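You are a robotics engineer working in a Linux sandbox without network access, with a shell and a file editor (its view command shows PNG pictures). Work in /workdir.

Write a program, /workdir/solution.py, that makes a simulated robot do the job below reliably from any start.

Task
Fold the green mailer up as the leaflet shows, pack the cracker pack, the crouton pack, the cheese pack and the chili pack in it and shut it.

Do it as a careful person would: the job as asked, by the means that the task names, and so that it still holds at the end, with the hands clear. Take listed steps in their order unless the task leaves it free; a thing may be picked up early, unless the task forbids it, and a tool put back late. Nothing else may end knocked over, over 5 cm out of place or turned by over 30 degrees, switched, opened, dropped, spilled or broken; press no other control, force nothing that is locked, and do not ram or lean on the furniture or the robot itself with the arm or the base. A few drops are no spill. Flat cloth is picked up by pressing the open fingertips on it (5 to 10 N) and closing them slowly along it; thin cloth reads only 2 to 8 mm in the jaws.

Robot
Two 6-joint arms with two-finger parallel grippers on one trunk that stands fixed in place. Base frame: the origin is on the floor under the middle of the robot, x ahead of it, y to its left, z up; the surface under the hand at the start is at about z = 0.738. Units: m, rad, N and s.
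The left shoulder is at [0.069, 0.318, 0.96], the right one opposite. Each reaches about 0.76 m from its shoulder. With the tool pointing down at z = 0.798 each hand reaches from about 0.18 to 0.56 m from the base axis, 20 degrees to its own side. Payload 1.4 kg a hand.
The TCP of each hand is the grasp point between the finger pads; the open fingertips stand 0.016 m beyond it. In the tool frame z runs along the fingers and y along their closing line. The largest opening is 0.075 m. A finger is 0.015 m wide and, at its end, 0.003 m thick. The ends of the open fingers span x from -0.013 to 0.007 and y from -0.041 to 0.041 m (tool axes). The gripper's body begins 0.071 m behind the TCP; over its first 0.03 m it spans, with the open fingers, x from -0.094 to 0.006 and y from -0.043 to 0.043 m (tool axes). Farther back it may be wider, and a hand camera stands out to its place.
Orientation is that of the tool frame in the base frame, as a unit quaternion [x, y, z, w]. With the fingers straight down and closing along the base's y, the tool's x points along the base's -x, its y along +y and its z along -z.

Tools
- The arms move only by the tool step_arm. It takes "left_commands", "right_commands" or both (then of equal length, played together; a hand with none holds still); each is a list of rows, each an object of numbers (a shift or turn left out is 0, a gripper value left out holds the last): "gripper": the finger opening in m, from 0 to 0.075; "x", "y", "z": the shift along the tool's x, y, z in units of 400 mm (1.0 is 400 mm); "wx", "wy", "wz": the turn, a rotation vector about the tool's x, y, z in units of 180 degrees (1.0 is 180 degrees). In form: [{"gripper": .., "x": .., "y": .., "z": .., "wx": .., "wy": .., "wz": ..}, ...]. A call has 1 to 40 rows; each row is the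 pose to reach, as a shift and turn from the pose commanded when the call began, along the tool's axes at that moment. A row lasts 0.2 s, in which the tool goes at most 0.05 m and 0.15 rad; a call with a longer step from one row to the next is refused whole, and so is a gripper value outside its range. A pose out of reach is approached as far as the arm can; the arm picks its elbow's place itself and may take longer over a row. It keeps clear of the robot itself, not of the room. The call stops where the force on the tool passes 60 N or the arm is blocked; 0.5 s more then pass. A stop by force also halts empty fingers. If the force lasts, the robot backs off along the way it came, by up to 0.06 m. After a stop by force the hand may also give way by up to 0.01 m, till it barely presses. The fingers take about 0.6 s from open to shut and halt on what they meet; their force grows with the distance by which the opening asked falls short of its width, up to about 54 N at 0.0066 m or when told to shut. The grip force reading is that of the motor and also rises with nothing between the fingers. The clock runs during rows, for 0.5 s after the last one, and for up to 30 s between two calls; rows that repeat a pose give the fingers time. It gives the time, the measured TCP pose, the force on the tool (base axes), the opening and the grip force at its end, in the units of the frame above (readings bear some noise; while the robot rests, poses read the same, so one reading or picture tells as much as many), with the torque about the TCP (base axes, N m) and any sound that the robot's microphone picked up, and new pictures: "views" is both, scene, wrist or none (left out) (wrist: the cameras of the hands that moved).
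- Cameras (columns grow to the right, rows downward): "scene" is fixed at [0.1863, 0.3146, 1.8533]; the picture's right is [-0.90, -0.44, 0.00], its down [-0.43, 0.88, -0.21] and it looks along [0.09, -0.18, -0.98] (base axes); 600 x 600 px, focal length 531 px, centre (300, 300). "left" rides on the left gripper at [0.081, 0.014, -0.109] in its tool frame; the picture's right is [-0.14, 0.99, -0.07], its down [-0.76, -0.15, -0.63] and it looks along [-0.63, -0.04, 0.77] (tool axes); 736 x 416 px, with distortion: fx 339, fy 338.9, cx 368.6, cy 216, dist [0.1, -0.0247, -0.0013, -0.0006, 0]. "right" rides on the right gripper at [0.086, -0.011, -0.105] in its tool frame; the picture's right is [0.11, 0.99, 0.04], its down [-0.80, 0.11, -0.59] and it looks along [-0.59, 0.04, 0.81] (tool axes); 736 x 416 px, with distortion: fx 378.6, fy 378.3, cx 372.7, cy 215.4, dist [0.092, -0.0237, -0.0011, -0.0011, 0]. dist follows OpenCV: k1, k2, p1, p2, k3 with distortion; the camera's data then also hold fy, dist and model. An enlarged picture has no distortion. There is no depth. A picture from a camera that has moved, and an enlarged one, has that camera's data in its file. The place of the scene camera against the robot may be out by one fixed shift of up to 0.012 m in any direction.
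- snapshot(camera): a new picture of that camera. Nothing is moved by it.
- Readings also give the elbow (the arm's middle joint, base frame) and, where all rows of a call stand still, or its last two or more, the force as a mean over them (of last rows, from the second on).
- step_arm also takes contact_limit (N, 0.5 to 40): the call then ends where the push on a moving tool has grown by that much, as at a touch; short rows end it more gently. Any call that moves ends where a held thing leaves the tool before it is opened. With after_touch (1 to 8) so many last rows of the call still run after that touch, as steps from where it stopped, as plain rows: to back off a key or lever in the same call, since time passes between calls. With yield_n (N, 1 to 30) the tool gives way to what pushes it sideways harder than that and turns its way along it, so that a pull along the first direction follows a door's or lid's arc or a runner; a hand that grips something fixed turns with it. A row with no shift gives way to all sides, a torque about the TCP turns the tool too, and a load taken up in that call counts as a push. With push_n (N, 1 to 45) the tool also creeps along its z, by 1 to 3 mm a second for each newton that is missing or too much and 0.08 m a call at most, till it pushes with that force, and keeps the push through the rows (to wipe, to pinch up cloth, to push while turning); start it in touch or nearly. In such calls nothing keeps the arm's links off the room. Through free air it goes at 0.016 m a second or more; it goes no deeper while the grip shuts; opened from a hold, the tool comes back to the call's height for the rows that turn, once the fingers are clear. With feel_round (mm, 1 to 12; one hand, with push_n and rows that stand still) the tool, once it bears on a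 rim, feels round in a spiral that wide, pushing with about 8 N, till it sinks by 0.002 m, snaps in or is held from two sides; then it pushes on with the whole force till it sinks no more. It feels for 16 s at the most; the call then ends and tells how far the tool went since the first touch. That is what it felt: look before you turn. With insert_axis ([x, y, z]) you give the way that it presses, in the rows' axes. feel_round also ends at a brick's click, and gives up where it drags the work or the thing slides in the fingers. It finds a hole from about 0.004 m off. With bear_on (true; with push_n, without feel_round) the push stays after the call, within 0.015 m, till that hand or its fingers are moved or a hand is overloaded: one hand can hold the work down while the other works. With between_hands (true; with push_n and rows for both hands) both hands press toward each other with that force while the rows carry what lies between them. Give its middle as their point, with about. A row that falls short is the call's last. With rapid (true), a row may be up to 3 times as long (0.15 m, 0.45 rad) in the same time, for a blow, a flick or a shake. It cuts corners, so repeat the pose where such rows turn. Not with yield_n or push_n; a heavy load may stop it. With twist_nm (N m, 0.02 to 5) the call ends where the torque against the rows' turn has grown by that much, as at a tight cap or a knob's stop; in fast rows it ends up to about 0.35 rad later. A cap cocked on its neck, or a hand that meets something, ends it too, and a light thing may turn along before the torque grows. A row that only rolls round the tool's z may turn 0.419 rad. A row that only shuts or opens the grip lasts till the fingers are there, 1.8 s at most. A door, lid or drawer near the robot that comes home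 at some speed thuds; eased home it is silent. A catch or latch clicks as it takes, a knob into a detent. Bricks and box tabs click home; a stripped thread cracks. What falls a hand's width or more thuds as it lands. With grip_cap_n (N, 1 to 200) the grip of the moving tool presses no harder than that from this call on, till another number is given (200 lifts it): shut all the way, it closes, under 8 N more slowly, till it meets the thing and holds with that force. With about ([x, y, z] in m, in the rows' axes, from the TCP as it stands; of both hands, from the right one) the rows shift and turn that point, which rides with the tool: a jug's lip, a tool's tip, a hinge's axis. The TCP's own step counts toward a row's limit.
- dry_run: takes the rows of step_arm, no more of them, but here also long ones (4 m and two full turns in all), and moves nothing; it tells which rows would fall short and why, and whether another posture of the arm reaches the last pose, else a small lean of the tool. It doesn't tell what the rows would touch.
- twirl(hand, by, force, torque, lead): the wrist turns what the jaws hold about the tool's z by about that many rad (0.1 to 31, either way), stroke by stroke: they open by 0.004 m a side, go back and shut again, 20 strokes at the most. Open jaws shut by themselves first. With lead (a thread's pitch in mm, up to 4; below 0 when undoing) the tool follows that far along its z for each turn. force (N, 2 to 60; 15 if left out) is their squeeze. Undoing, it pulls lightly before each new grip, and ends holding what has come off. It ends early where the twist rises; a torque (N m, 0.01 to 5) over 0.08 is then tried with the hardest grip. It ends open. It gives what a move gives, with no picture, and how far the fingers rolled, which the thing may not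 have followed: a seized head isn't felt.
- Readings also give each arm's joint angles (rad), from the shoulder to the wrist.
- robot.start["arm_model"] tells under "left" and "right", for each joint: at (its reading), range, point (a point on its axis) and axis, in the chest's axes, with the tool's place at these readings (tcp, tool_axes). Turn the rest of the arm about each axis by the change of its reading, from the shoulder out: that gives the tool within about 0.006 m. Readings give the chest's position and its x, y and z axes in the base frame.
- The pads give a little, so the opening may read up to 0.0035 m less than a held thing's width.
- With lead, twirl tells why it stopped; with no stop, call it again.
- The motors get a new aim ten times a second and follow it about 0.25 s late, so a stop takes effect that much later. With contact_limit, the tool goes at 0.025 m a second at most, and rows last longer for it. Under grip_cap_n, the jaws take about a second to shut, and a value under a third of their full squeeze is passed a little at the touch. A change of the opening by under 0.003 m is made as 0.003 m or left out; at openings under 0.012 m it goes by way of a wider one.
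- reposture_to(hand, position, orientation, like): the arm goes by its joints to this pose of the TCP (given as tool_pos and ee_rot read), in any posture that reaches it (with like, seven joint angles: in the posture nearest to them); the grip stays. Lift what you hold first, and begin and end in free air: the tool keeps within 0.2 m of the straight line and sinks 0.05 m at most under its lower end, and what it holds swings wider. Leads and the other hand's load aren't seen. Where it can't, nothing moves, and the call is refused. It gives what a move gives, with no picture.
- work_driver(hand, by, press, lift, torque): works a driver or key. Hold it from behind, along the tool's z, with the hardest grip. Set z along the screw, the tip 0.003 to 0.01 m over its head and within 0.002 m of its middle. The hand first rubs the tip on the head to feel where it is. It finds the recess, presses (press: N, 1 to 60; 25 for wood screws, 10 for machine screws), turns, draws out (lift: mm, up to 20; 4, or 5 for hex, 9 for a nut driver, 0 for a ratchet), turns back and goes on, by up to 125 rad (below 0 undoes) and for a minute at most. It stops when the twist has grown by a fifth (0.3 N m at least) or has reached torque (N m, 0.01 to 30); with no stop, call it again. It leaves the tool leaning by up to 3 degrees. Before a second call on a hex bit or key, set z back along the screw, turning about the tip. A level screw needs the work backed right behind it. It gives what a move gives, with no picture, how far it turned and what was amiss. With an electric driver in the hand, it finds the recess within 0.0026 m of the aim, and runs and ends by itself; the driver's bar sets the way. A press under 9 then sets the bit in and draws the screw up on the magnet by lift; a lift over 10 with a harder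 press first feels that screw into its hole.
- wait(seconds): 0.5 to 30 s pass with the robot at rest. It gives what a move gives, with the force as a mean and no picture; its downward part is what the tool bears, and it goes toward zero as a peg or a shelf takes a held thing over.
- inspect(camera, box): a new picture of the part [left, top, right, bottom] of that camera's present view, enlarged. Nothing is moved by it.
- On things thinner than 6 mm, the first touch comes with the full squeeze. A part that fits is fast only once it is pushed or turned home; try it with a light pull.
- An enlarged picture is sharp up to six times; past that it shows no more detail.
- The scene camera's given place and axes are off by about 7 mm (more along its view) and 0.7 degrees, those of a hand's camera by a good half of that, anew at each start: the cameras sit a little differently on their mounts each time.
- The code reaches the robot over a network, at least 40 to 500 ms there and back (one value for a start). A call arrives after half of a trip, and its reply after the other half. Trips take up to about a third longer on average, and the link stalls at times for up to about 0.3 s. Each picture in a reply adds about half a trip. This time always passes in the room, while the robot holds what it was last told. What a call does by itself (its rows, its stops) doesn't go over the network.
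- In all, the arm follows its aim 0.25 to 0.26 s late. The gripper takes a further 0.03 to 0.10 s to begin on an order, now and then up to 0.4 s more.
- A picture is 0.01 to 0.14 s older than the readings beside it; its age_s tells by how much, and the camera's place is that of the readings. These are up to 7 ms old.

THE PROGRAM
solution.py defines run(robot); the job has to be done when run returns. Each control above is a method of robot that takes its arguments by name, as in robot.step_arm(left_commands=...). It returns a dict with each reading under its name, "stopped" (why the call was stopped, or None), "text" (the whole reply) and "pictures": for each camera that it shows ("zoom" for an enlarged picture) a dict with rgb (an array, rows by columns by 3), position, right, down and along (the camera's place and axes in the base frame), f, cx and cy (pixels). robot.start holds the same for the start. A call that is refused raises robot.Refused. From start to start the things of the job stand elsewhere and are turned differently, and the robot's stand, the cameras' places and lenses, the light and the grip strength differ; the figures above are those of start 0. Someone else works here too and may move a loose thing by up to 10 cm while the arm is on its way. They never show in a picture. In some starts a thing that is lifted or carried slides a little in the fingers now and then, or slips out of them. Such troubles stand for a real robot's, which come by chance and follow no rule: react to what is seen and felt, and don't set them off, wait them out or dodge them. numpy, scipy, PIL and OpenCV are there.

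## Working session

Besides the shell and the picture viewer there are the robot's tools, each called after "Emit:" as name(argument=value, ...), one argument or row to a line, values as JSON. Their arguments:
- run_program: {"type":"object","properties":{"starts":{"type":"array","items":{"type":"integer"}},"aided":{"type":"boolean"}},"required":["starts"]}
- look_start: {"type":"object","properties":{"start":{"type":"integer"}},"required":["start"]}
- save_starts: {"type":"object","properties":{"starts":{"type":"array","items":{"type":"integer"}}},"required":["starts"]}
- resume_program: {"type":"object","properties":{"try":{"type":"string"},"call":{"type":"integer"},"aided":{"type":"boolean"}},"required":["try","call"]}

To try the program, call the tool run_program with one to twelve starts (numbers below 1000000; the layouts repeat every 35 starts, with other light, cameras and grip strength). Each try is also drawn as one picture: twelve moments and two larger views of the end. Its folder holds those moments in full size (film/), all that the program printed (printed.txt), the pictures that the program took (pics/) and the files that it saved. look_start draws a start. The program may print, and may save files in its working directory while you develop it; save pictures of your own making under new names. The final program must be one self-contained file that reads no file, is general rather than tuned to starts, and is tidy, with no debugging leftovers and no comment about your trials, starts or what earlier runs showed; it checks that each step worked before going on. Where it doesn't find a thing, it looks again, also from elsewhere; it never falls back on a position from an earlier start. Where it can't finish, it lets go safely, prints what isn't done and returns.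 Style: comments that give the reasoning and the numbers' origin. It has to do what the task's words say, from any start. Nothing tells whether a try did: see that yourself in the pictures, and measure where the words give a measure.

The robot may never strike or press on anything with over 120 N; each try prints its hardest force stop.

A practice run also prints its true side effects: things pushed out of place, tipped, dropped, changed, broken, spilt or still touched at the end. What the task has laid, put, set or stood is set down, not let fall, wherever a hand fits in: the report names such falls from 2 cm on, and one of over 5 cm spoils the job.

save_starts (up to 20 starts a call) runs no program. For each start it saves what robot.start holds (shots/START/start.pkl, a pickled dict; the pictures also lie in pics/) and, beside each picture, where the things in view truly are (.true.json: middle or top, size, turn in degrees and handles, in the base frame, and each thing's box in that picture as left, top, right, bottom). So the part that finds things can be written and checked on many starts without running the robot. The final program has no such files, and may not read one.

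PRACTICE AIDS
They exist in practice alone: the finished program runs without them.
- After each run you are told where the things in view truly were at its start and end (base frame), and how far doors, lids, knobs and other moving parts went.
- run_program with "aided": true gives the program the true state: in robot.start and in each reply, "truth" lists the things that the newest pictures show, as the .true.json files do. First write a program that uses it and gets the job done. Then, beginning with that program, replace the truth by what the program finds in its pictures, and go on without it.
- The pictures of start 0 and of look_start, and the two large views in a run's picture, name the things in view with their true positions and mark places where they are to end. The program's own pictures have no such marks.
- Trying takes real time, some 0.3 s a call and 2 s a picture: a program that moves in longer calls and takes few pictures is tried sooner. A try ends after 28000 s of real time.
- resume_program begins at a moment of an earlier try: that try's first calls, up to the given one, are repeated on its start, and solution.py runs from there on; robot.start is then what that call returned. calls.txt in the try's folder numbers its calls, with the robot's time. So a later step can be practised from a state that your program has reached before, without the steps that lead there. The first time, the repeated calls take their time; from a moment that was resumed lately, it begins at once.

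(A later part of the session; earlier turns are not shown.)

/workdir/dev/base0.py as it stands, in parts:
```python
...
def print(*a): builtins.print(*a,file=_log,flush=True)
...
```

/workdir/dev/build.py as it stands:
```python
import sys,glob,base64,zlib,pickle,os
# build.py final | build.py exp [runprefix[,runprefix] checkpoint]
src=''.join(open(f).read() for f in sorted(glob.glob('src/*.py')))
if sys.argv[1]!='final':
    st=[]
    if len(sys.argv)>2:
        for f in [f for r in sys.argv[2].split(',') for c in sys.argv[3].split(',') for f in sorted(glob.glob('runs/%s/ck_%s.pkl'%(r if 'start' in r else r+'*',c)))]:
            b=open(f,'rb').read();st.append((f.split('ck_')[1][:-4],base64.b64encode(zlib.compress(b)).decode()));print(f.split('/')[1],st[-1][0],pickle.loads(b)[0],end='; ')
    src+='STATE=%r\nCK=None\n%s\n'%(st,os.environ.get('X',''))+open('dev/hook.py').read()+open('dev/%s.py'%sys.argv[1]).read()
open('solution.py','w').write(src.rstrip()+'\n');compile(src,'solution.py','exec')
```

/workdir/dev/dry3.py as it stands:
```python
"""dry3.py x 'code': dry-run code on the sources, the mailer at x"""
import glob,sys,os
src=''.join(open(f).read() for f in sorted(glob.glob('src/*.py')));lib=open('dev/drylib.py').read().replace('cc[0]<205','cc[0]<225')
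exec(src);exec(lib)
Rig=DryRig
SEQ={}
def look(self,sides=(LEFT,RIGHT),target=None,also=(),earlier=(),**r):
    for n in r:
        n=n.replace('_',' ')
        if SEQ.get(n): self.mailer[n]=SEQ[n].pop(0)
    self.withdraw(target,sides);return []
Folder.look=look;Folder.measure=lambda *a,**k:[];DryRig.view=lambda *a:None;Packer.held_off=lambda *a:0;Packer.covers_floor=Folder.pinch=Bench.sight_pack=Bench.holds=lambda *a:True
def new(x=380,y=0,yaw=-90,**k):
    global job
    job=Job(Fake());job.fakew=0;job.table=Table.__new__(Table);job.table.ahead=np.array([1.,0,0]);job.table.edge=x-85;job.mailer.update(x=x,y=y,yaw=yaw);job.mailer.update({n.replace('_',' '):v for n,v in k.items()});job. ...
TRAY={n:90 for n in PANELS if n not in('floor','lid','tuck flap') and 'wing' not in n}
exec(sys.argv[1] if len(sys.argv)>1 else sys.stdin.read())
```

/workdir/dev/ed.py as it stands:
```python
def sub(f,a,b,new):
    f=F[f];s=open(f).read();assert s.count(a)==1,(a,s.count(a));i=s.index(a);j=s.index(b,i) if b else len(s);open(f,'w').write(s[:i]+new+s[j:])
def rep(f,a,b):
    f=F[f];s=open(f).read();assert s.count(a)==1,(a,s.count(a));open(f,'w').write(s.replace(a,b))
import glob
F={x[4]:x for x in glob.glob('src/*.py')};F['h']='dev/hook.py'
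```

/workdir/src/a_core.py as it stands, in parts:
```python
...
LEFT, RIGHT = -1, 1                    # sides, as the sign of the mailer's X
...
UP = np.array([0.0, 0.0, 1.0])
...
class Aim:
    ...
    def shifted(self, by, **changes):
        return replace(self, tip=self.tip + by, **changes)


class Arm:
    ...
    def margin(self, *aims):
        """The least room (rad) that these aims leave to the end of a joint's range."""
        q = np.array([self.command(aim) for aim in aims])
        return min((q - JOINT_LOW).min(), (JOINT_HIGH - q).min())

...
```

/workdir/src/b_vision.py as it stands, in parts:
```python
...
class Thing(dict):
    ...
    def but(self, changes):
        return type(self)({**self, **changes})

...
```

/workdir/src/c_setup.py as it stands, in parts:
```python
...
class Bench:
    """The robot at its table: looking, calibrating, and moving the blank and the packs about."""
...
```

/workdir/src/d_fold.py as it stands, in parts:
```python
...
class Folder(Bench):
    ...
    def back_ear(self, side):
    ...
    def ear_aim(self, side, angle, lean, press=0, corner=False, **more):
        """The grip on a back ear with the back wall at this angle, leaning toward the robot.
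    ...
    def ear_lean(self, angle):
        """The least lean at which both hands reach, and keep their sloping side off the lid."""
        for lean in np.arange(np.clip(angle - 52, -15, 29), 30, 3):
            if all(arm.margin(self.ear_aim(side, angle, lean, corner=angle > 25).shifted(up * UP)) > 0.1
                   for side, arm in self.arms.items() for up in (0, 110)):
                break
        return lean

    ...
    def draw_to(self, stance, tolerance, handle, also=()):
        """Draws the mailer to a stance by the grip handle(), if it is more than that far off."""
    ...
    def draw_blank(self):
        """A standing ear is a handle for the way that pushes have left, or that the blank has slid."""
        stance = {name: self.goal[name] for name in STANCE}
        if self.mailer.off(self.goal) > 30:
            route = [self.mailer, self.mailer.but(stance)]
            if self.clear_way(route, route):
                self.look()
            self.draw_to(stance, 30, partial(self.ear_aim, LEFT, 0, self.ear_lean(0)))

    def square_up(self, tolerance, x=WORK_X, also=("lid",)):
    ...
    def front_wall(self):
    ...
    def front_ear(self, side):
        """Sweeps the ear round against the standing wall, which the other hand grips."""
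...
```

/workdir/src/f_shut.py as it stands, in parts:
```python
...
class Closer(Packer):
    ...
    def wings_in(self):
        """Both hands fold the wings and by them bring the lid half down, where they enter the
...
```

```bash
cd /workdir && cat src/e_pack.py src/f_shut.py; cat dev/drylib.py
```

```text
# ---------------------------------------------------------------- packing

class Packer(Folder):
    """Lays the packs flat in the tray, their lengths along it: the larger two at the back and
    the smaller two before them. That leaves room at the walls for the lid's wings and flap."""

    def berth(self, pack, side, column):
        """The aim that sets the pack down. Even the longest then ends 9 mm short of the wing.

        The hand leans toward the robot, or its wrist would meet the standing lid: in the back
        row by tilting the pack on its front edge. There it also leans to its own side, so that
        its pads hold the pack 3 mm that way from the tips."""
        if pack["endwise"]:
            return self.mailer.aim((37 * column, -21, BOARD + 5), rx(20) @ downward(-90))
        edge = (42 * column - 3 * side, 57 - pack["width"], BOARD)
        return self.mailer.aim(edge + rx(20) @ (0, pack["width"] / 2, 5),
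                               rx(20) @ ry(20 * side) @ downward(90 * side - 90))

    def stow(self, pack, column):
        """Carries the pack to its berth and marks it as stowed, unless it slips out on the way."""
        def hover(x, **more):
            tip = self.mailer.at(x, -25 * pack["endwise"], 88)
            return replace(self.berth(pack, side, column), tip=tip, pace=25, **more)

        side, _ = self.pick(pack, [(20, pack["endwise"])])
        arm = self.arms[side]
        rise = 80 if distance(pack, self.mailer) < 200 else 25
        if not (self.carry(pack, side, arm.aim.shifted(rise * UP), hover(210 * side, swing=True))
                and self.carry(pack, side, *[hover(40 * column)] * 2)):
            return
        self.measure([self.rig.view(hand) for hand in self.arms])
        berth = self.berth(pack, side, column)
        if not self.carry(pack, side, hover(40 * column),
                          *[berth.shifted(self.mailer.axes @ (0, -6, 28), pace=15)] * 2):
            return
        self.rig.settle(side)
        self.set_down(side, berth, arm.width + 12)
        self.rig.go(side, hover(40 * column, grip=arm.aim.grip), hover(190 * side, grip=arm.aim.grip))
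        pack.update(x=berth.tip[0], y=berth.tip[1], yaw=self.mailer["yaw"], stowed=True)

    def covers_floor(self, pack, views):
        """Whether some view shows mostly other than green board where the pack is to lie."""
        shapes = [pack.draw(view) * view.free for view in views]
        return any(np.sum(shape * (1 - view.mask)) > 0.55 * shape.sum() > 100
                   for shape, view in zip(shapes, views))

    def put_in(self, pack, column):
        for _ in range(6):
            pack["stowed"] = False
            if not self.in_tray(pack):
                self.square_up(45)
            try:
                self.stow(pack, column)
            except Trouble:
                if self.load or not self.in_tray(pack):
                    raise
                print("A pack slipped over the tray and can't be taken up again; it stays where it fell.")
                pack["fallen"] = True
            for side in self.arms:
                self.let_go(side)
            views = self.look(also=("lid",))
            if pack["fallen"] or pack["stowed"] and self.covers_floor(pack, views):
                return
        raise Trouble("a pack won't stay in the fingers")

    def pack_up(self):
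        self.packs.sort(key=lambda pack: -pack.area)
        for endwise, row in enumerate((self.packs[:2], self.packs[2:])):
            for column, pack in zip((LEFT, RIGHT), sorted(row, key=lambda pack: -pack["y"])):
                pack["endwise"] = endwise
                self.put_in(pack, column)


# ---------------------------------------------------------------- shutting

RIM = 66.0                             # the height of the tray's walls
HINGE = Crease((0, 64, 64.6), UP, 184, np.array([0.0, -1.0, 0.0]))      # of the lid
SHUT_X = 460       # any nearer, the hands that turn the lid would bring their cameras to the chest


def flap_edge(lid, flap):
    """The middle of the tuck flap's free edge at these angles."""
    return HINGE.at(lid, 124.6) + 58 * HINGE.along(lid + flap)


def flat_on(lean):
    """Axes of the left hand that turn its fingers' flat side to the tray, leaning off it."""
    return rx(lean) @ ry(-35) @ downward(180)


class Closer(Packer):
    """Shuts the lid with its wings and its tuck flap inside. The right hand holds the mailer,
    and the left one works near it, or the mailer would swivel."""

    def side_views(self, sides):
        """Views in which the lid and its flap show in profile."""
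        def beside(side):
            return self.mailer.aim((200 * side, -80, 150), ry(25 * side) @ downward(90 * side - 90),
                                   grip=75, swing=True, pace=40)

        self.rig.move({side: [beside(side)] * 2 for side in sides})
        return [self.rig.view(side) for side in sides]

    def wing_aim(self, side, wing, lid, press=0, **more):
        """The aim that grips a wing by its corner. The hand stands 38 degrees off the crease, which
        its sloping side must not cross, and leans 77 at most, or its camera meets the table."""
        folded = rx(lid) @ rz(-side * wing)
        axes = folded @ ry(min(38, 77 - lid) * side) @ downward(90 * side - 90)
        tip = HINGE.centre + (92.2 * side, 0, 0) + folded @ (40 * side, 0, 90) + axes @ (3, 0, 10)
        return self.mailer.aim(tip, axes, -press * UP, pace=6, **more)

    def take_wing(self, side):
        name = SIDE_NAME[side] + " lid wing"
        self.grip(side, lambda: self.wing_aim(side, self.mailer[name], self.mailer["lid"]),
                  lid=(0, 40), **{name: (0, 90)})
        return self.mailer[name]

    def leave_wing(self, side):
        eased = Aim(*self.arms[side].place(), pace=8)
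        self.rig.go(side, eased, replace(eased, grip=20))
        self.rig.go(side, *[eased.shifted(self.mailer.axes @ by, grip=20) for by in (
            (0, -32, 10), (50 * side, -32, 15), (110 * side, -20, 70))])

    def wings_in(self):
        """Both hands fold the wings and by them bring the lid half down, where they enter the
        tray. The right one stays, as the lid would spring up again."""
        def both(*rows, **options):
            self.rig.move({side: [self.wing_aim(side, max(wing, start[side]), *row) for wing, *row in rows]
                           for side in self.arms}, **options)

        self.square_up(20)
        for _ in range(3):
            start = {side: self.take_wing(side) for side in (RIGHT, LEFT)}
            # It is lifted a little on the way to its place; dragged by its lid, it would tip over.
            both(*[(wing, 0, 0.5) for wing in np.linspace(0, 95, 9)], (95, 0, -4), (95, 0, -4))
            self.mailer.update({"left lid wing": 89, "right lid wing": 89}, **self.square(SHUT_X))
            both(*[(95, 0, -4)] * 3, (95, 0, 0), (95, 10, 2), (95, 20, 2), (95, 30, 3))
            # For the last of the way the grip is light, so that the wings can turn in it.
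            both((95, 30, 3), (94, 40, 4), *[(92, 52, 5)] * 10, grip_cap_n=5)
            self.pinch(RIGHT)
            self.leave_wing(LEFT)
            self.look([LEFT], earlier=self.side_views([LEFT]), lid=(0, 70))
            # A wing that comes down on a wall stops the lid before 30 degrees.
            if self.mailer["lid"] > 36:
                return
            self.leave_wing(RIGHT)
            self.look(lid=(0, 40), left_lid_wing=(30, 90), right_lid_wing=(30, 90))
        raise Trouble("the lid's wings won't enter the tray")

    def lid_aim(self, lid, press, x=60):
        """The right fingertips bear on the lid. Pushing straight down they would slide off it,
        and square to it they would shove the mailer away; so they push in between."""
        return self.mailer.aim(HINGE.at(lid, 98, 2) + (x, 0, 0), ry(40) @ downward(-90),
                               press * HINGE.along(150 + lid / 3), pace=5)

    def lower_lid(self):
        """Half open, the lid is too steep to be pressed on. So the left hand draws it down by
        its flap, and only then hands it over to the right fingertips."""
        def aim(lid, press=0):
            slope = lid - max(lid - 46, 0) * 0.3      # a flap bent ahead would tip the mailer
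            tip = HINGE.at(lid, 124.6) + 30 * HINGE.along(slope) + (-45, 0, 0)
            return self.mailer.aim(tip, rx(slope) @ ry(-25) @ downward(180), -press * UP, pace=6)

        self.grip(LEFT, lambda: aim(self.mailer["lid"] - 2), 52, lid=(30, 70))
        self.leave_wing(RIGHT)
        self.rig.go(LEFT, *[aim(lid, 3) for lid in np.linspace(self.mailer["lid"], 70, 4)])
        self.look([RIGHT], lid=(50, 85))
        self.come_down(RIGHT, *[self.lid_aim(self.mailer["lid"] - 2, f) for f in (0, 3, 3)], height=75)
        loose = Aim(*self.arms[LEFT].place(), pace=10)
        self.rig.go(LEFT, loose, replace(loose, grip=50), loose.shifted(-52 * loose.axes[:, 2], grip=50),
                    loose.shifted(self.mailer.axes @ (-100, -45, 60), grip=50, pace=25))

    def bend_flap(self):
        """The right hand presses the lid home, and the left one bends the flap down over the
        front wall, which breaks its crease."""
        def aim(angle, share=1.3):      # an unbroken crease takes more than it yields at
            return self.mailer.aim(edge.at(angle, 40, 4), flat_on(10), share * edge.push(angle, 40), pace=6)

        edge = Crease((35, -65.5, 64), (0, -1, 0), 175, -UP)
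        self.rig.go(RIGHT, *[self.lid_aim(a, 4) for a in np.linspace(self.mailer["lid"], 88, 4)],
                    *[self.lid_aim(90, 20)] * 3)
        self.look([LEFT], lid=(60, 92))
        self.come_down(LEFT, aim(-18), height=60)
        self.braced(LEFT, *map(aim, np.linspace(0, 60, 6)), aim(60), aim(60), aim(40, 0.4), aim(0))
        self.rig.go(LEFT, aim(-18).shifted(self.mailer.axes @ (-80, -40, 70), pace=20))
        self.withdraw(sides=[LEFT])
        self.rig.go(RIGHT, self.lid_aim(88, 3), self.lid_aim(72, 1), self.lid_aim(55, 0))
        self.let_go(RIGHT)

    def flap_seen(self, sides=(LEFT, RIGHT)):
        """Where the flap's edge is."""
        self.measure(self.side_views(sides), lid=(35, 95), tuck_flap=(4, 112))
        return flap_edge(self.mailer["lid"], self.mailer["tuck flap"])

    def raise_lid(self):
        """Lifts the lid by the flap's edge, which leans on the side of the left fingers."""
        def aim(lid, push, back=0):
            _, y, z = flap_edge(lid, self.mailer["tuck flap"])
            return self.mailer.aim((38, y + 2 - back, max(z - 24, 10)), flat_on(30),
                                   (0, push, push / 2), pace=6)

        lids = [lid for lid in np.arange(self.mailer["lid"], 40, -2)
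                if flap_edge(lid, self.mailer["tuck flap"])[2] < 128]
        self.come_down(LEFT, aim(lids[0], 0, 42), height=90)
        self.braced(LEFT, aim(lids[0], 0, 6), *map(aim, lids, np.linspace(2.5, 1, len(lids))))
        self.lift_off(LEFT, self.mailer.axes @ (-60, -55, 60))

    def shoehorn(self):
        """Folds the flap under by its edge, with the side of the left fingers, and sets these just
        inside the front wall, where they will guide it down."""
        def aim(y, z, lean, push, lift=0.0):
            return self.mailer.aim((38, y, z), flat_on(lean), (0, push, lift), pace=5)

        _, y, z = flap_edge(self.mailer["lid"], self.mailer["tuck flap"]) - (0, 4, 16)
        self.come_down(LEFT, aim(y - 18, z, 0, 0), height=70)
        # The crease yields at 3.7 N square to the flap's edge; end on, it takes more at first.
        push = 3.4
        self.braced(LEFT, aim(y, z, 0, 2), aim(y + 8, z - 2, 0, 5.5, -1), aim(-78, 82, 10, 4.2))
        for _ in range(4):
            self.braced(LEFT, *[aim(-50, 78, 17, push, 0.3)] * 2)
            lag = -50 - self.mailer.local(self.arms[LEFT].place()[0])[1]
            if lag < 2.5:
                break
            push += min(0.25 * lag, 2)
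        self.braced(LEFT, aim(-50, 60, 17, push, -0.5), *[aim(-51, 48, 17, push - 1, -1.5)] * 2,
                    *[aim(-55, 48, 22, 0, -1)] * 3)
        self.lift_off(RIGHT, self.mailer.axes @ (40, 0, 100))

    def tuck_in(self, edge):
        rim = self.mailer.aim((99, 0, RIM), ry(40) @ downward(-90), pace=10)
        self.rig.go(RIGHT, rim.shifted(rim.axes @ (0, 0, -70), swing=True, pace=40))
        self.come_down(RIGHT, *[replace(rim, force=-f * UP) for f in (0, 3, 25)], height=12)
        # The lid has to rise as the flap is pushed under it. For that the flap's edge must stand
        # 35 mm higher than the lid's crease, and the wings' friction may keep it lower.
        for _ in range(3):
            if edge[2] < 100:
                self.raise_lid()
                edge = self.flap_seen([LEFT])
        self.shoehorn()
        # At 72 degrees the flap is 20 mm down in the tray, and the fingers must make room.
        self.come_down(RIGHT, *[self.lid_aim(*row) for row in (
            (56, 0), (62, 4), (68, 6), (72, 7), (72, 7))], height=45)
        # The fingertip lags by up to 10 degrees, and by more if the flap has caught on something.
        # Then the hands ease off first, or they would swivel the mailer as it comes free.
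        entered = HINGE.angle_of(self.mailer.local(self.arms[RIGHT].place()[0])) > 58
        if not entered:
            self.rig.move({side: [Aim(*self.arms[side].place(), -press * UP, pace=6)]
                           for side, press in ((LEFT, 0), (RIGHT, 5))})
        horn = self.arms[LEFT].aim
        self.rig.go(LEFT, horn.shifted(self.mailer.axes @ (0, -12, 40), force=2 * UP),
                    horn.shifted(self.mailer.axes @ (-70, -35, 90), pace=25))
        if entered:
            self.rig.go(RIGHT, self.lid_aim(82, 7), *[self.lid_aim(90, 9)] * 3)
        self.let_go(RIGHT)

    def shut(self):
        self.wings_in()
        self.lower_lid()
        self.bend_flap()
        pressed = False
        for _ in range(7):
            edge = self.flap_seen()
            if edge[1] < -72 or edge[2] > RIM - 10:         # not in the tray
                self.tuck_in(edge)
                pressed = False
            elif pressed and self.mailer["lid"] > 87:
                self.withdraw()
                return
            else:
                self.come_down(RIGHT, *[self.lid_aim(a, f, 0) for a, f in (
                    (78, 0), (88, 4), (90, 15), (90, 15))], height=50)
                self.let_go(RIGHT)
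                pressed = True
        raise Trouble("the lid won't stay shut")


# ---------------------------------------------------------------- the job

class Job(Closer):
    def steps(self):
        return [("finding the mailer and the packs", self.survey),
                ("laying the mailer out", self.lay_out),
                ("folding the mailer up", self.fold_tray),
                ("packing the four packs", self.pack_up),
                ("shutting the lid", self.shut)]

    def give_up(self):
        """Puts back what is held and takes the hands away, as far as they can still be moved."""
        for side, arm in self.arms.items():
            with suppress(Trouble, self.rig.robot.Refused):
                if self.load and self.load[0] == side:
                    home = self.load[1]
                    self.rig.go(side, arm.aim.shifted(80 * UP), home.shifted(80 * UP, swing=True))
                    self.set_down(side, home, 75)
                self.let_go(side)


def run(robot):
    job = Job(robot)
    steps = job.steps()
    for done, (_, step) in enumerate(steps):
        try:
            step()
        except (Trouble, robot.Refused) as trouble:
            job.give_up()
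            print(f"Stopped, as {trouble}. Not done: {', '.join(what for what, _ in steps[done:])}.")
            return
    print("The mailer is folded, packed and shut.")
from scipy.spatial import cKDTree
np.set_printoptions(precision=0,suppress=True,linewidth=200)
def cyl(a,b,r,n=10):
    d=(b-a)/np.linalg.norm(b-a);u=np.cross(d,[.3,.5,.8]);u/=np.linalg.norm(u);v=np.cross(d,u)
    return np.array([p+r*(u*np.cos(t)+v*np.sin(t)) for p in np.linspace(a,b,int(np.linalg.norm(b-a)/12)+2) for t in np.arange(n)*2*np.pi/n])
def body(arm,q,g):
    tip,R,_=arm.chain(q);P={}
    f=[]
    for z in np.arange(0,88,4.):
        x0=np.interp(z,[0,54,68,88],[-5,-55,-93,-93]);t=np.interp(z,[0,27,70],[2.5,6,23])
        f+=[(x,s*(g/2+y),-z) for x in np.linspace(x0,6,int((6-x0)/6)+2) for y in(0,t) for s in(-1,1)]
    f=np.array(f);P['tip']=tip+f[f[:,2]>-25]@R.T;P['finger']=tip+f[f[:,2]<=-25]@R.T
    P['rail']=tip+np.array([(x,y,z) for x in np.linspace(-97,6,12) for y in np.linspace(-43,43,10) for z in(-87,-104)])@R.T
    w=tip-R@WRIST_TO_TIP;c=tip+R@CAMERA
    P['cam']=np.r_[cyl(c-R[:,0]*15,c+R[:,0]*15,20),cyl(c-R[:,0]*100,c,6,4)]
    A=turn([0,0,q[0]]);W=A@turn([0,sum(q[1:4]),0]);j=w-W[:,2]*WRIST_LINK;a=q[1]+q[2];e=j-245*(A[:,0]*np.sin(a)+UP*np.cos(a))
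    P['wrist']=np.r_[cyl(w+R[:,2]*80,w-R[:,2]*30,29),cyl(w,w-W[:,0]*80,32),cyl(w,j,33),cyl(j-W[:,1]*38,j+W[:,1]*38,32)];P['arm']=cyl(j,e,40)
    return P
def cloud(m):
    G=np.argwhere(PANEL_MAP[::2,::2]>=0)[:,::-1]*2.-350;G=np.c_[G,0*G[:,0]];L=panel_at(G);F=list(zip(*m.frames()))
    return np.array([F[l][0]@p+F[l][1] for p,l in zip(G,L)]),L
def say(*a,last=[0]):
    if a!=last[0]: print(*a)
    last[0]=a
class Fake:
    Refused=KeyError
    start={h+k:v for h,y in(('left',.3),('right',-.3)) for k,v in(('_tool_pos',[.3,y,.96]),('_ee_rot',[0,1,0,0]),('_width',.075),('_grasp_force',2))}
class DryRig(Rig):
    quiet=False;worst=9
    def anchor(s,side): pass
    def wait(s,t): pass
    def move(s,paths,**o):
        C,L=cloud(job.mailer);T=cKDTree(C);near={};mg=9;aa=(999,)
        for i in range(max(map(len,paths.values()))):
            pairs=[(s.arms[k],p[min(i,len(p)-1)]) for k,p in paths.items()];n=min(max(a.rows_to(x) for a,x in pairs),5)
            for a,x in pairs:
                if a.margin(x)<mg: mg=a.margin(x);q=a.command(x);mj=(a.name[0],i,int(np.minimum(q-JOINT_LOW,JOINT_HIGH-q).argmin()))
            for k in range(1,n+1 if not s.quiet else 0):
                for a,x in pairs:
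                    p,R=a.between(x,k/n);a.qc=a.solve(p+R@TCP_TO_TIP,R);keep=a.aim;cc=p+R@(TCP_TO_TIP+CAMERA)
                    if cc[0]<205 and 760<cc[2]<890: near[a.name[0]+' BODY']=min(near.get(a.name[0]+' BODY',(99,)),(round(cc[0]-190),i))
                    a.aim=replace(keep,force=0*UP);p,R=a.between(replace(x,force=0*UP),k/n);a.aim=keep;a.qa=a.solve(p+R@TCP_TO_TIP,R)
                    for part,P in body(a,a.solve(p+R@TCP_TO_TIP,R),x.grip).items():
                        if part=='tip' and not x.swing: continue
                        d,j=T.query(P,distance_upper_bound=15);c=[(d.min(),list(PANELS)[L[j[d.argmin()]]])] if d.min()<15 else []
                        c+=[((P[:,2]-job.mailer['z']).min(),'table'),(np.max([P[:,0]-160,P[:,2]-890,840-P[:,2]],0).min(),'chest')]
                        for dd,w in c:
                            if dd<12: key=a.name[0]+' '+part+'~'+w;near[key]=min(near.get(key,(99,)),(round(dd),i))
                for w,off in(('qc',15),('qa',0)):
                    B=[np.concatenate([P for n_,P in body(a,getattr(a,w,a.read),a.aim.grip).items() if w=='qa' or n_ in('wrist','arm')]) for a in s.arms.values()]
                    aa=min(aa,(round(min(200,cKDTree(B[0]).query(B[1],distance_upper_bound=70)[0].min()))-off,i,w))
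            for a,x in pairs: a.aim=replace(x,swing=False);a.read=a.command(replace(x,force=0*UP));a.width=max(x.grip,job.fakew)
        s.worst=min(s.worst,mg);f=sys._getframe(1);f=f.f_back if f.f_code.co_name in('go','braced') else f
        if mg<.08 or near or aa[0]<30: say('  ',f.f_code.co_name,('MARGIN %.2f %s'%(mg,mj))*int(mg<.08),('ARMS %d@%d %s'%aa)*int(aa[0]<30) if not s.quiet else '','; '.join('%s %d@%d'%(k,*v) for k,v in near.items()))
        return True
```

```bash
cd /workdir && python3 dev/dry3.py <<'E' 2>&1 | cut -c1-200 | head -50
job=new(300)
job.goal=job.mailer.but(dict(x=350))
Bench.clear_way=lambda *a:False
SEQ.update({'left back ear':[20,70,85],'right back ear':[20,85],'front wall':[25,80],'left front ear':[85]})
job.back_ear(LEFT);print(dict(job.mailer))
job.back_ear(RIGHT)
job.front_wall()
job.front_ear(LEFT)
print('---')
job=new(395,**{k.replace(' ','_'):v for k,v in TRAY.items()})
SEQ.update({'lid':[46]})
job.wings_in()
E
python3 dev/build.py full; awk 'length>108{print FILENAME": "FNR}' src/*.py
```

```text
   draw_to   l finger~left back ear 1@1
   lift_off MARGIN -0.22 ('l', 2, 3)  l finger~left back ear 2@0
{'x': 350, 'z': 738.0, 'yaw': -90, 'y': 0, 'left back ear': 85}
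   come_down  ARMS 28@0 qa 
   come_down  ARMS 18@4 qa l finger~front wall 9@2
   fold_over  ARMS 19@0 qa 
   fold_over  ARMS 21@0 qa 
   grip_wall   r finger~front wall 1@0
   come_down  ARMS 28@14 qa l finger~left front ear 1@3
   sweep  ARMS 28@0 qa l finger~left front ear 4@0
   lift_off   r finger~front wall 1@0
---
   both  ARMS 11@9 qc l finger~left lid wing 2@0; r finger~right lid wing 2@0; l finger~tuck flap 9@8; r finger~tuck flap 9@8
   both  ARMS 14@0 qc l finger~left lid wing 3@0; r finger~right lid wing 3@0
   both   l cam~table 11@2; r cam~table 11@2
   leave_wing   l cam~table 11@0
```

```bash
cd /workdir && python3 dev/dry3.py <<'E' 2>&1 | cut -c1-200 | head -50
for x in (280,300,340,370,395,430,470,500):
    job=new(x);print(x,job.ear_lean(0),[ (l,round(job.arms[LEFT].margin(job.ear_aim(LEFT,0,l),job.ear_aim(LEFT,0,l).shifted(110*UP)),2)) for l in (-15,0,10,20,29)])
E
```

```text
280 -12 [(-15, np.float64(0.05)), (0, np.float64(0.38)), (10, np.float64(0.59)), (20, np.float64(0.8)), (29, np.float64(0.88))]
300 -9 [(-15, np.float64(-0.04)), (0, np.float64(0.34)), (10, np.float64(0.56)), (20, np.float64(0.78)), (29, np.float64(0.95))]
340 -3 [(-15, np.float64(-0.34)), (0, np.float64(0.22)), (10, np.float64(0.49)), (20, np.float64(0.74)), (29, np.float64(0.96))]
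370 3 [(-15, np.float64(-0.33)), (0, np.float64(0.07)), (10, np.float64(0.41)), (20, np.float64(0.69)), (29, np.float64(0.93))]
395 6 [(-15, np.float64(-0.32)), (0, np.float64(-0.14)), (10, np.float64(0.32)), (20, np.float64(0.64)), (29, np.float64(0.89))]
430 12 [(-15, np.float64(-0.31)), (0, np.float64(-0.12)), (10, np.float64(-0.09)), (20, np.float64(0.53)), (29, np.float64(0.83))]
470 21 [(-15, np.float64(-0.29)), (0, np.float64(-0.1)), (10, np.float64(-0.09)), (20, np.float64(0.04)), (29, np.float64(0.67))]
500 27 [(-15, np.float64(-0.28)), (0, np.float64(-0.09)), (10, np.float64(-0.09)), (20, np.float64(-0.09)), (29, np.float64(0.33))]
```

```bash
cd /workdir && python3 - <<'E'
exec(open('dev/ed.py').read())
rep('d','''            self.draw_to(stance, 30, partial(self.ear_aim, LEFT, 0, self.ear_lean(0)))
''','''            lean = min(self.ear_lean(0) + 12, 29)       # which reaches 70 mm farther
            self.draw_to(stance, 30, partial(self.ear_aim, LEFT, 0, lean))
''')
E
python3 dev/build.py full; cp -r src tmp/src_090
```

```text
(no output)
```

Emit:
run_program(
  starts=[70,72,75,87,71,74,76,77,84,86,88],
  aided=true,
)

```text
start 70: the program ran to its end; ended at 1134 s after 584 calls; force stops 0; side effects: none; picture: runs/090_start70/film.png
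truly, at the start (base frame, m): green mailer middle [0.286, 0.143, 0.739], turned -90.0 degrees; cracker pack middle [0.243, 0.603, 0.747], turned -112.0 degrees; green mailer inside top [0.29, 0.143, 0.741], turned -90.0 degrees; crouton pack middle [0.355, -0.247, 0.747], turned -5.0 degrees; cheese pack middle [0.346, 0.575, 0.746], turned -138.0 degrees; chili pack middle [0.416, -0.067, 0.746], turned -116.0 degrees; green mailer right outer wall middle [0.287, 0.008, 0.739], turned to 0.0 degrees (shut 90.0, open 0.0); green mailer right wall top middle [0.287, -0.027, 0.739], turned to 0.0 degrees (shut 90.0, open 0.0); green mailer right front ear middle [0.193, 0.014, 0.739], turned to -0.0 degrees (shut 90.0, open 0.0); green mailer right inner wall middle [0.287, -0.061, 0.739], turned to 0.0 degrees (shut 90.0, open 0.0); green mailer right back ear middle [0.381, 0.015, 0.739], turned to 0.0 degrees (shut 90.0, open 0.0); green mailer front wall middle [0.191, 0.142, 0.739], turned to 0.0 degrees (shut 90.0, open 0.0); green mailer back wall middle [0.382, 0.143, 0.739], turned to -0.0 degrees (shut 90.0, open 0.0); green mailer left wall top middle [0.286, 0.313, 0.739], turned to 0.0 degrees (shut 90.0, open 0.0); green mailer left outer wall middle [0.286, 0.278, 0.739], turned to 0.0 degrees (shut 90.0, open 0.0); green mailer right lid wing middle [0.478, 0.028, 0.739], turned to 0.0 degrees (shut 90.0, open 0.0)
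truly, at the end (base frame, m): green mailer middle [0.353, 0.002, 0.739], turned -90.0 degrees; cracker pack middle [0.243, 0.603, 0.747], turned -112.0 degrees; green mailer inside top [0.357, 0.002, 0.741], turned -90.0 degrees; crouton pack middle [0.516, -0.302, 0.747], turned 0.0 degrees; cheese pack middle [0.346, 0.575, 0.746], turned -138.0 degrees; chili pack middle [0.42, -0.352, 0.746], turned 172.0 degrees; green mailer right front ear middle [0.311, -0.098, 0.775], turned to 89.7 degrees (shut 90.0, open 0.0); green mailer left front ear middle [0.311, 0.102, 0.775], turned to 91.2 degrees (shut 90.0, open 0.0); green mailer left inner wall middle [0.352, 0.202, 0.77], turned to 0.0 degrees (shut 90.0, open 0.0); green mailer left wall top middle [0.352, 0.169, 0.76], turned to 0.1 degrees (shut 90.0, open 0.0); green mailer right inner wall middle [0.354, -0.201, 0.752], turned to 0.0 degrees (shut 90.0, open 0.0); green mailer right wall top middle [0.354, -0.167, 0.748], turned to 0.1 degrees (shut 90.0, open 0.0); green mailer left outer wall middle [0.353, 0.136, 0.749], turned to 17.8 degrees (shut 90.0, open 0.0); green mailer right outer wall middle [0.354, -0.132, 0.743], turned to 7.2 degrees (shut 90.0, open 0.0); green mailer front wall middle [0.283, 0.002, 0.77], turned to 78.0 degrees (shut 90.0, open 0.0); green mailer right back ear middle [0.427, -0.098, 0.78], turned to 89.1 degrees (shut 90.0, open 0.0)
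truly, parts that move: green mailer right outer wall turns from 90 (shut) to 0 (open) degrees: 0 at the start, 0 to 23 on the way, 7.2 at the end; green mailer right wall top turns from 90 (shut) to 0 (open) degrees: 0 at the start, 0 to 0.1 on the way, 0.1 at the end; green mailer right front ear turns from 90 (shut) to 0 (open) degrees: -0 at the start, -0.6 to 157.8 on the way, 89.7 at the end; green mailer right inner wall turns from 90 (shut) to 0 (open) degrees: 0 at the start, 0 to 0 on the way, 0 at the end; green mailer right back ear turns from 90 (shut) to 0 (open) degrees: 0 at the start, 0 to 153.1 on the way, 89.1 at the end; green mailer front wall turns from 90 (shut) to 0 (open) degrees: 0 at the start, 0 to 134.4 on the way, 78 at the end; green mailer back wall turns from 90 (shut) to 0 (open) degrees: -0 at the start, -0.3 to 76.2 on the way, 32.8 at the end; green mailer left wall top turns from 90 (shut) to 0 (open) degrees: 0 at the start, 0 to 0.1 on the way, 0.1 at the end

start 72: the program ran to its end; ended at 1468 s after 812 calls; force stops 0; side effects: none; picture: runs/090_start72/film.png
truly, at the start (base frame, m): green mailer middle [0.499, 0.114, 0.747], turned 137.0 degrees; cracker pack middle [0.418, 0.458, 0.755], turned -18.0 degrees; green mailer inside top [0.496, 0.111, 0.748], turned 137.0 degrees; crouton pack middle [0.552, 0.336, 0.755], turned -85.0 degrees; cheese pack middle [0.576, -0.235, 0.754], turned -65.0 degrees; chili pack middle [0.323, -0.256, 0.753], turned -19.0 degrees; green mailer tuck flap middle [0.307, -0.089, 0.747], turned to -0.0 degrees (shut 90.0, open 0.0); green mailer right inner wall middle [0.35, 0.254, 0.747], turned to 0.0 degrees (shut 90.0, open 0.0); green mailer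 right wall top middle [0.375, 0.23, 0.747], turned to 0.0 degrees (shut 90.0, open 0.0); green mailer lid middle [0.369, -0.024, 0.747], turned to 0.0 degrees (shut 90.0, open 0.0); green mailer right lid wing middle [0.284, 0.055, 0.747], turned to 0.0 degrees (shut 90.0, open 0.0); green mailer right outer wall middle [0.401, 0.207, 0.747], turned to 0.0 degrees (shut 90.0, open 0.0); green mailer right back ear middle [0.341, 0.134, 0.747], turned to 0.0 degrees (shut 90.0, open 0.0); green mailer right front ear middle [0.47, 0.271, 0.747], turned to -0.0 degrees (shut 90.0, open 0.0); green mailer left lid wing middle [0.452, -0.104, 0.747], turned to 0.0 degrees (shut 90.0, open 0.0); green mailer back wall middle [0.433, 0.044, 0.747], turned to -0.0 degrees (shut 90.0, open 0.0)
truly, at the end (base frame, m): green mailer middle [0.448, -0.01, 0.747], turned -93.0 degrees; green mailer right wall top middle [0.443, -0.11, 0.81], turned to 90.7 degrees (shut 90.0, open 0.0); green mailer left wall top middle [0.453, 0.09, 0.81], turned to 91.2 degrees (shut 90.0, open 0.0); green mailer right lid wing middle [0.443, -0.102, 0.784], turned to 89.0 degrees (shut 90.0, open 0.0); green mailer right outer wall middle [0.443, -0.113, 0.779], turned to 89.6 degrees (shut 90.0, open 0.0); green mailer right inner wall middle [0.443, -0.106, 0.779], turned to 88.6 degrees (shut 90.0, open 0.0); green mailer left lid wing middle [0.453, 0.083, 0.784], turned to 89.0 degrees (shut 90.0, open 0.0); green mailer left outer wall middle [0.454, 0.094, 0.779], turned to 89.6 degrees (shut 90.0, open 0.0); green mailer left inner wall middle [0.453, 0.087, 0.779], turned to 88.1 degrees (shut 90.0, open 0.0); green mailer front wall middle [0.384, -0.006, 0.778], turned to 89.3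 degrees (shut 90.0, open 0.0); green mailer tuck flap middle [0.387, -0.006, 0.777], turned to 88.6 degrees (shut 90.0, open 0.0); green mailer lid middle [0.448, -0.01, 0.808], turned to 91.0 degrees (shut 90.0, open 0.0); green mailer back wall middle [0.511, -0.013, 0.779], turned to 91.1 degrees (shut 90.0, open 0.0)
truly, parts that move: green mailer tuck flap turns from 90 (shut) to 0 (open) degrees: -0 at the start, -6.1 to 113.8 on the way, 88.6 at the end; green mailer right inner wall turns from 90 (shut) to 0 (open) degrees: 0 at the start, 0 to 109.6 on the way, 88.6 at the end; green mailer right wall top turns from 90 (shut) to 0 (open) degrees: 0 at the start, 0 to 99 on the way, 90.7 at the end; green mailer lid turns from 90 (shut) to 0 (open) degrees: 0 at the start, -3.1 to 91 on the way, 91 at the end; green mailer right lid wing turns from 90 (shut) to 0 (open) degrees: 0 at the start, 0 to 95.8 on the way, 89 at the end; green mailer right outer wall turns from 90 (shut) to 0 (open) degrees: 0 at the start, 0 to 90.4 on the way, 89.6 at the end; green mailer right back ear turns from 90 (shut) to 0 (open) degrees: 0 at the start, 0 to 154.3 on the way, 89.6 at the end; green mailer right front ear turns from 90 (shut) to 0 (open) degrees: -0 at the start, -2.9 to 161.7 on the way, 89.6 at the end

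start 75: the program ran to its end; ended at 1372 s after 813 calls; force stops 0; side effects: none; picture: runs/090_start75/film.png
truly, at the start (base frame, m): green mailer middle [0.409, -0.003, 0.748], turned -145.0 degrees; cracker pack middle [0.459, 0.279, 0.756], turned -115.0 degrees; green mailer inside top [0.412, -0.006, 0.75], turned -145.0 degrees; crouton pack middle [0.389, -0.349, 0.756], turned 139.0 degrees; cheese pack middle [0.233, -0.315, 0.755], turned -144.0 degrees; chili pack middle [0.659, 0.294, 0.754], turned 107.0 degrees; green mailer front wall middle [0.355, 0.076, 0.748], turned to 0.0 degrees (shut 90.0, open 0.0); green mailer right outer wall middle [0.298, -0.079, 0.748], turned to 0.0 degrees (shut 90.0, open 0.0); green mailer right wall top middle [0.27, -0.099, 0.748], turned to 0.0 degrees (shut 90.0, open 0.0); green mailer right back ear middle [0.357, -0.153, 0.748], turned to 0.0 degrees (shut 90.0, open 0.0); green mailer right inner wall middle [0.241, -0.119, 0.748], turned to 0.0 degrees (shut 90.0, open 0.0); green mailer right front ear middle [0.25, 0.002, 0.748], turned to -0.0 degrees (shut 90.0, open 0.0); green mailer left front ear middle [0.462, 0.148, 0.748], turned to -0.0 degrees (shut 90.0, open 0.0); green mailer right lid wing middle [0.423, -0.225, 0.748], turned to 0.0 degrees (shut 90.0, open 0.0); green mailer back wall middle [0.464, -0.082, 0.748], turned to -0.0 degrees (shut 90.0, open 0.0); green mailer left outer wall middle [0.521, 0.074, 0.748], turned to 0.0 degrees (shut 90.0, open 0.0)
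truly, at the end (base frame, m): green mailer middle [0.465, -0.01, 0.748], turned -102.0 degrees; green mailer right wall top middle [0.443, -0.108, 0.811], turned to 91.1 degrees (shut 90.0, open 0.0); green mailer right outer wall middle [0.442, -0.111, 0.78], turned to 89.6 degrees (shut 90.0, open 0.0); green mailer right lid wing middle [0.445, -0.1, 0.785], turned to 89.0 degrees (shut 90.0, open 0.0); green mailer right inner wall middle [0.444, -0.104, 0.78], turned to 88.2 degrees (shut 90.0, open 0.0); green mailer left wall top middle [0.486, 0.088, 0.811], turned to 90.8 degrees (shut 90.0, open 0.0); green mailer front wall middle [0.402, 0.004, 0.779], turned to 89.3 degrees (shut 90.0, open 0.0); green mailer tuck flap middle [0.405, 0.003, 0.778], turned to 88.6 degrees (shut 90.0, open 0.0); green mailer left lid wing middle [0.484, 0.08, 0.785], turned to 89.0 degrees (shut 90.0, open 0.0); green mailer left outer wall middle [0.487, 0.091, 0.78], turned to 89.6 degrees (shut 90.0, open 0.0); green mailer left inner wall middle [0.485, 0.084, 0.78], turned to 88.6 degrees (shut 90.0, open 0.0); green mailer lid middle [0.465, -0.01, 0.809], turned to 91.0 degrees (shut 90.0, open 0.0); green mailer back wall middle [0.526, -0.024, 0.78], turned to 91.1 degrees (shut 90.0, open 0.0)
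truly, parts that move: green mailer front wall turns from 90 (shut) to 0 (open) degrees: 0 at the start, 0 to 136.9 on the way, 89.3 at the end; green mailer right outer wall turns from 90 (shut) to 0 (open) degrees: 0 at the start, 0 to 90.4 on the way, 89.6 at the end; green mailer right wall top turns from 90 (shut) to 0 (open) degrees: 0 at the start, 0 to 99 on the way, 91.1 at the end; green mailer right back ear turns from 90 (shut) to 0 (open) degrees: 0 at the start, 0 to 152.6 on the way, 89.6 at the end; green mailer right inner wall turns from 90 (shut) to 0 (open) degrees: 0 at the start, 0 to 108.3 on the way, 88.2 at the end; green mailer right front ear turns from 90 (shut) to 0 (open) degrees: -0 at the start, -4.5 to 161.2 on the way, 89.6 at the end; green mailer left front ear turns from 90 (shut) to 0 (open) degrees: -0 at the start, -4.5 to 163.3 on the way, 89.6 at the end; green mailer right lid wing turns from 90 (shut) to 0 (open) degrees: 0 at the start, 0 to 96 on the way, 89 at the end

start 87: the program ran to its end; ended at 1979 s after 994 calls; force stops 0; side effects: none; picture: runs/090_start87/film.png
truly, at the start (base frame, m): green mailer middle [0.529, 0.104, 0.742], turned 45.0 degrees; cracker pack middle [0.594, -0.132, 0.749], turned -91.0 degrees; green mailer inside top [0.526, 0.107, 0.744], turned 45.0 degrees; crouton pack middle [0.719, 0.445, 0.749], turned 31.0 degrees; cheese pack middle [0.433, -0.239, 0.749], turned -99.0 degrees; chili pack middle [0.591, 0.413, 0.749], turned 70.0 degrees; green mailer left lid wing middle [0.312, 0.156, 0.742], turned to 0.0 degrees (shut 90.0, open 0.0); green mailer lid middle [0.394, 0.238, 0.742], turned to -0.0 degrees (shut 90.0, open 0.0); green mailer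 tuck flap middle [0.33, 0.301, 0.742], turned to -0.0 degrees (shut 90.0, open 0.0); green mailer left back ear middle [0.371, 0.079, 0.742], turned to 0.0 degrees (shut 90.0, open 0.0); green mailer back wall middle [0.461, 0.171, 0.742], turned to -0.0 degrees (shut 90.0, open 0.0); green mailer left inner wall middle [0.385, -0.041, 0.742], turned to 0.0 degrees (shut 90.0, open 0.0); green mailer left wall top middle [0.409, -0.016, 0.742], turned to 0.0 degrees (shut 90.0, open 0.0); green mailer right lid wing middle [0.475, 0.32, 0.742], turned to 0.0 degrees (shut 90.0, open 0.0); green mailer left outer wall middle [0.434, 0.008, 0.742], turned to 0.0 degrees (shut 90.0, open 0.0); green mailer right back ear middle [0.552, 0.262, 0.742], turned to 0.0 degrees (shut 90.0, open 0.0)
truly, at the end (base frame, m): green mailer middle [0.464, 0.012, 0.742], turned -127.0 degrees; green mailer left wall top middle [0.524, 0.093, 0.805], turned to 90.2 degrees (shut 90.0, open 0.0); green mailer right wall top middle [0.405, -0.068, 0.805], turned to 90.3 degrees (shut 90.0, open 0.0); green mailer left outer wall middle [0.526, 0.095, 0.774], turned to 89.6 degrees (shut 90.0, open 0.0); green mailer left inner wall middle [0.522, 0.09, 0.774], turned to 89.2 degrees (shut 90.0, open 0.0); green mailer left lid wing middle [0.52, 0.086, 0.779], turned to 89.0 degrees (shut 90.0, open 0.0); green mailer right outer wall middle [0.403, -0.071, 0.774], turned to 89.6 degrees (shut 90.0, open 0.0); green mailer right lid wing middle [0.409, -0.062, 0.779], turned to 89.0 degrees (shut 90.0, open 0.0); green mailer right inner wall middle [0.407, -0.065, 0.774], turned to 89.0 degrees (shut 90.0, open 0.0); green mailer lid middle [0.465, 0.012, 0.803], turned to 91.1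 degrees (shut 90.0, open 0.0); green mailer front wall middle [0.413, 0.051, 0.773], turned to 89.3 degrees (shut 90.0, open 0.0); green mailer tuck flap middle [0.415, 0.049, 0.772], turned to 88.5 degrees (shut 90.0, open 0.0); green mailer back wall middle [0.515, -0.026, 0.774], turned to 91.0 degrees (shut 90.0, open 0.0); leaflet middle [0.949, 0.058, 0.873], turned -95.0 degrees
truly, parts that move: green mailer left lid wing turns from 90 (shut) to 0 (open) degrees: 0 at the start, 0 to 96.4 on the way, 89 at the end; green mailer lid turns from 90 (shut) to 0 (open) degrees: -0 at the start, -2.1 to 91.2 on the way, 91.1 at the end; green mailer tuck flap turns from 90 (shut) to 0 (open) degrees: -0 at the start, -9.2 to 114.4 on the way, 88.5 at the end; green mailer left back ear turns from 90 (shut) to 0 (open) degrees: 0 at the start, -1.3 to 161.4 on the way, 89.6 at the end; green mailer back wall turns from 90 (shut) to 0 (open) degrees: -0 at the start, -0.3 to 91.2 on the way, 91 at the end; green mailer left inner wall turns from 90 (shut) to 0 (open) degrees: 0 at the start, 0 to 108.2 on the way, 89.2 at the end; green mailer left wall top turns from 90 (shut) to 0 (open) degrees: 0 at the start, 0 to 99 on the way, 90.2 at the end; green mailer right lid wing turns from 90 (shut) to 0 (open) degrees: 0 at the start, -0.1 to 93.5 on the way, 89 at the end

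start 71: the program ran to its end; ended at 1869 s after 988 calls; force stops 1, the hardest at 92 N; side effects: none; picture: runs/090_start71/film.png
truly, at the start (base frame, m): green mailer middle [0.351, 0.107, 0.749], turned -67.0 degrees; cracker pack middle [0.536, -0.257, 0.756], turned 66.0 degrees; green mailer inside top [0.355, 0.109, 0.751], turned -67.0 degrees; crouton pack middle [0.457, 0.395, 0.756], turned 153.0 degrees; cheese pack middle [0.299, 0.473, 0.756], turned -127.0 degrees; chili pack middle [0.622, 0.021, 0.756], turned 104.0 degrees; green mailer left back ear middle [0.389, 0.262, 0.749], turned to 0.0 degrees (shut 90.0, open 0.0); green mailer left wall top middle [0.286, 0.264, 0.749], turned to 0.0 degrees (shut 90.0, open 0.0); green mailer left inner wall middle [0.273, 0.296, 0.749], turned to 0.0 degrees (shut 90.0, open 0.0); green mailer left outer wall middle [0.299, 0.232, 0.749], turned to 0.0 degrees (shut 90.0, open 0.0); green mailer left lid wing middle [0.483, 0.287, 0.749], turned to 0.0 degrees (shut 90.0, open 0.0); green mailer left front ear middle [0.215, 0.19, 0.749], turned to -0.0 degrees (shut 90.0, open 0.0); green mailer back wall middle [0.439, 0.144, 0.749], turned to -0.0 degrees (shut 90.0, open 0.0); green mailer lid middle [0.526, 0.18, 0.749], turned to 0.0 degrees (shut 90.0, open 0.0); green mailer front wall middle [0.263, 0.071, 0.749], turned to 0.0 degrees (shut 90.0, open 0.0); green mailer tuck flap middle [0.609, 0.214, 0.749], turned to -0.0 degrees (shut 90.0, open 0.0)
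truly, at the end (base frame, m): green mailer middle [0.678, 0.007, 0.749], turned -168.0 degrees; green mailer front wall middle [0.665, 0.07, 0.781], turned to 90.0 degrees (shut 90.0, open 0.0); green mailer tuck flap middle [0.665, 0.066, 0.8], turned to 96.6 degrees (shut 90.0, open 0.0); green mailer right lid wing middle [0.587, -0.01, 0.797], turned to 88.8 degrees (shut 90.0, open 0.0); green mailer right wall top middle [0.58, -0.014, 0.812], turned to 94.2 degrees (shut 90.0, open 0.0); green mailer right outer wall middle [0.577, -0.015, 0.781], turned to 89.6 degrees (shut 90.0, open 0.0); green mailer lid middle [0.679, 0.006, 0.82], turned to 82.0 degrees (shut 90.0, open 0.0); green mailer back wall middle [0.692, -0.055, 0.781], turned to 90.5 degrees (shut 90.0, open 0.0); green mailer left wall top middle [0.776, 0.029, 0.812], turned to 91.4 degrees (shut 90.0, open 0.0); green mailer left outer wall middle [0.779, 0.029, 0.781], turned to 89.6 degrees (shut 90.0, open 0.0); leaflet middle [0.763, 0.306, 0.88], turned -79.0 degrees
truly, parts that move: green mailer left back ear turns from 90 (shut) to 0 (open) degrees: 0 at the start, 0 to 160.4 on the way, 89.5 at the end; green mailer left wall top turns from 90 (shut) to 0 (open) degrees: 0 at the start, 0 to 98.9 on the way, 91.4 at the end; green mailer left inner wall turns from 90 (shut) to 0 (open) degrees: 0 at the start, 0 to 102.5 on the way, 87.9 at the end; green mailer left outer wall turns from 90 (shut) to 0 (open) degrees: 0 at the start, 0 to 90.4 on the way, 89.6 at the end; green mailer left lid wing turns from 90 (shut) to 0 (open) degrees: 0 at the start, 0 to 94.1 on the way, 88.8 at the end; green mailer left front ear turns from 90 (shut) to 0 (open) degrees: -0 at the start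, -3.3 to 161.7 on the way, 89.6 at the end; green mailer back wall turns from 90 (shut) to 0 (open) degrees: -0 at the start, -0.2 to 91.2 on the way, 90.5 at the end; green mailer lid turns from 90 (shut) to 0 (open) degrees: 0 at the start, -2.7 to 88.2 on the way, 82 at the end

start 74: the program ran to its end; ended at 1505 s after 774 calls; force stops 0; side effects: none; picture: runs/090_start74/film.png
truly, at the start (base frame, m): green mailer middle [0.41, 0.116, 0.737], turned -57.0 degrees; cracker pack middle [0.313, 0.424, 0.745], turned -170.0 degrees; green mailer inside top [0.414, 0.118, 0.739], turned -57.0 degrees; crouton pack middle [0.514, 0.482, 0.745], turned 63.0 degrees; cheese pack middle [0.313, -0.141, 0.745], turned -96.0 degrees; chili pack middle [0.396, -0.28, 0.744], turned 52.0 degrees; green mailer front wall middle [0.331, 0.064, 0.737], turned to 0.0 degrees (shut 90.0, open 0.0); green mailer left inner wall middle [0.298, 0.287, 0.737], turned to 0.0 degrees (shut 90.0, open 0.0); green mailer left wall top middle [0.317, 0.258, 0.737], turned to 0.0 degrees (shut 90.0, open 0.0); green mailer right front ear middle [0.402, -0.043, 0.737], turned to -0.0 degrees (shut 90.0, open 0.0); green mailer left outer wall middle [0.336, 0.229, 0.737], turned to 0.0 degrees (shut 90.0, open 0.0); green mailer left back ear middle [0.419, 0.275, 0.737], turned to 0.0 degrees (shut 90.0, open 0.0); green mailer left front ear middle [0.261, 0.172, 0.737], turned to -0.0 degrees (shut 90.0, open 0.0); green mailer left lid wing middle [0.507, 0.317, 0.737], turned to 0.0 degrees (shut 90.0, open 0.0); green mailer right outer wall middle [0.484, 0.003, 0.737], turned to 0.0 degrees (shut 90.0, open 0.0); green mailer right wall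 top middle [0.503, -0.026, 0.737], turned to 0.0 degrees (shut 90.0, open 0.0)
truly, at the end (base frame, m): green mailer middle [0.452, 0.009, 0.737], turned -93.0 degrees; green mailer right wall top middle [0.447, -0.091, 0.8], turned to 90.5 degrees (shut 90.0, open 0.0); green mailer left wall top middle [0.457, 0.109, 0.8], turned to 90.3 degrees (shut 90.0, open 0.0); green mailer right lid wing middle [0.447, -0.084, 0.774], turned to 89.0 degrees (shut 90.0, open 0.0); green mailer right outer wall middle [0.446, -0.095, 0.769], turned to 89.6 degrees (shut 90.0, open 0.0); green mailer right inner wall middle [0.447, -0.088, 0.769], turned to 88.8 degrees (shut 90.0, open 0.0); green mailer left lid wing middle [0.456, 0.101, 0.774], turned to 89.0 degrees (shut 90.0, open 0.0); green mailer left outer wall middle [0.457, 0.112, 0.769], turned to 89.6 degrees (shut 90.0, open 0.0); green mailer left inner wall middle [0.456, 0.105, 0.769], turned to 89.1 degrees (shut 90.0, open 0.0); green mailer front wall middle [0.387, 0.012, 0.768], turned to 89.2 degrees (shut 90.0, open 0.0); green mailer tuck flap middle [0.39, 0.012, 0.767], turned to 88.6 degrees (shut 90.0, open 0.0); green mailer lid middle [0.452, 0.009, 0.798], turned to 91.0 degrees (shut 90.0, open 0.0); green mailer back wall middle [0.515, 0.006, 0.769], turned to 91.2 degrees (shut 90.0, open 0.0)
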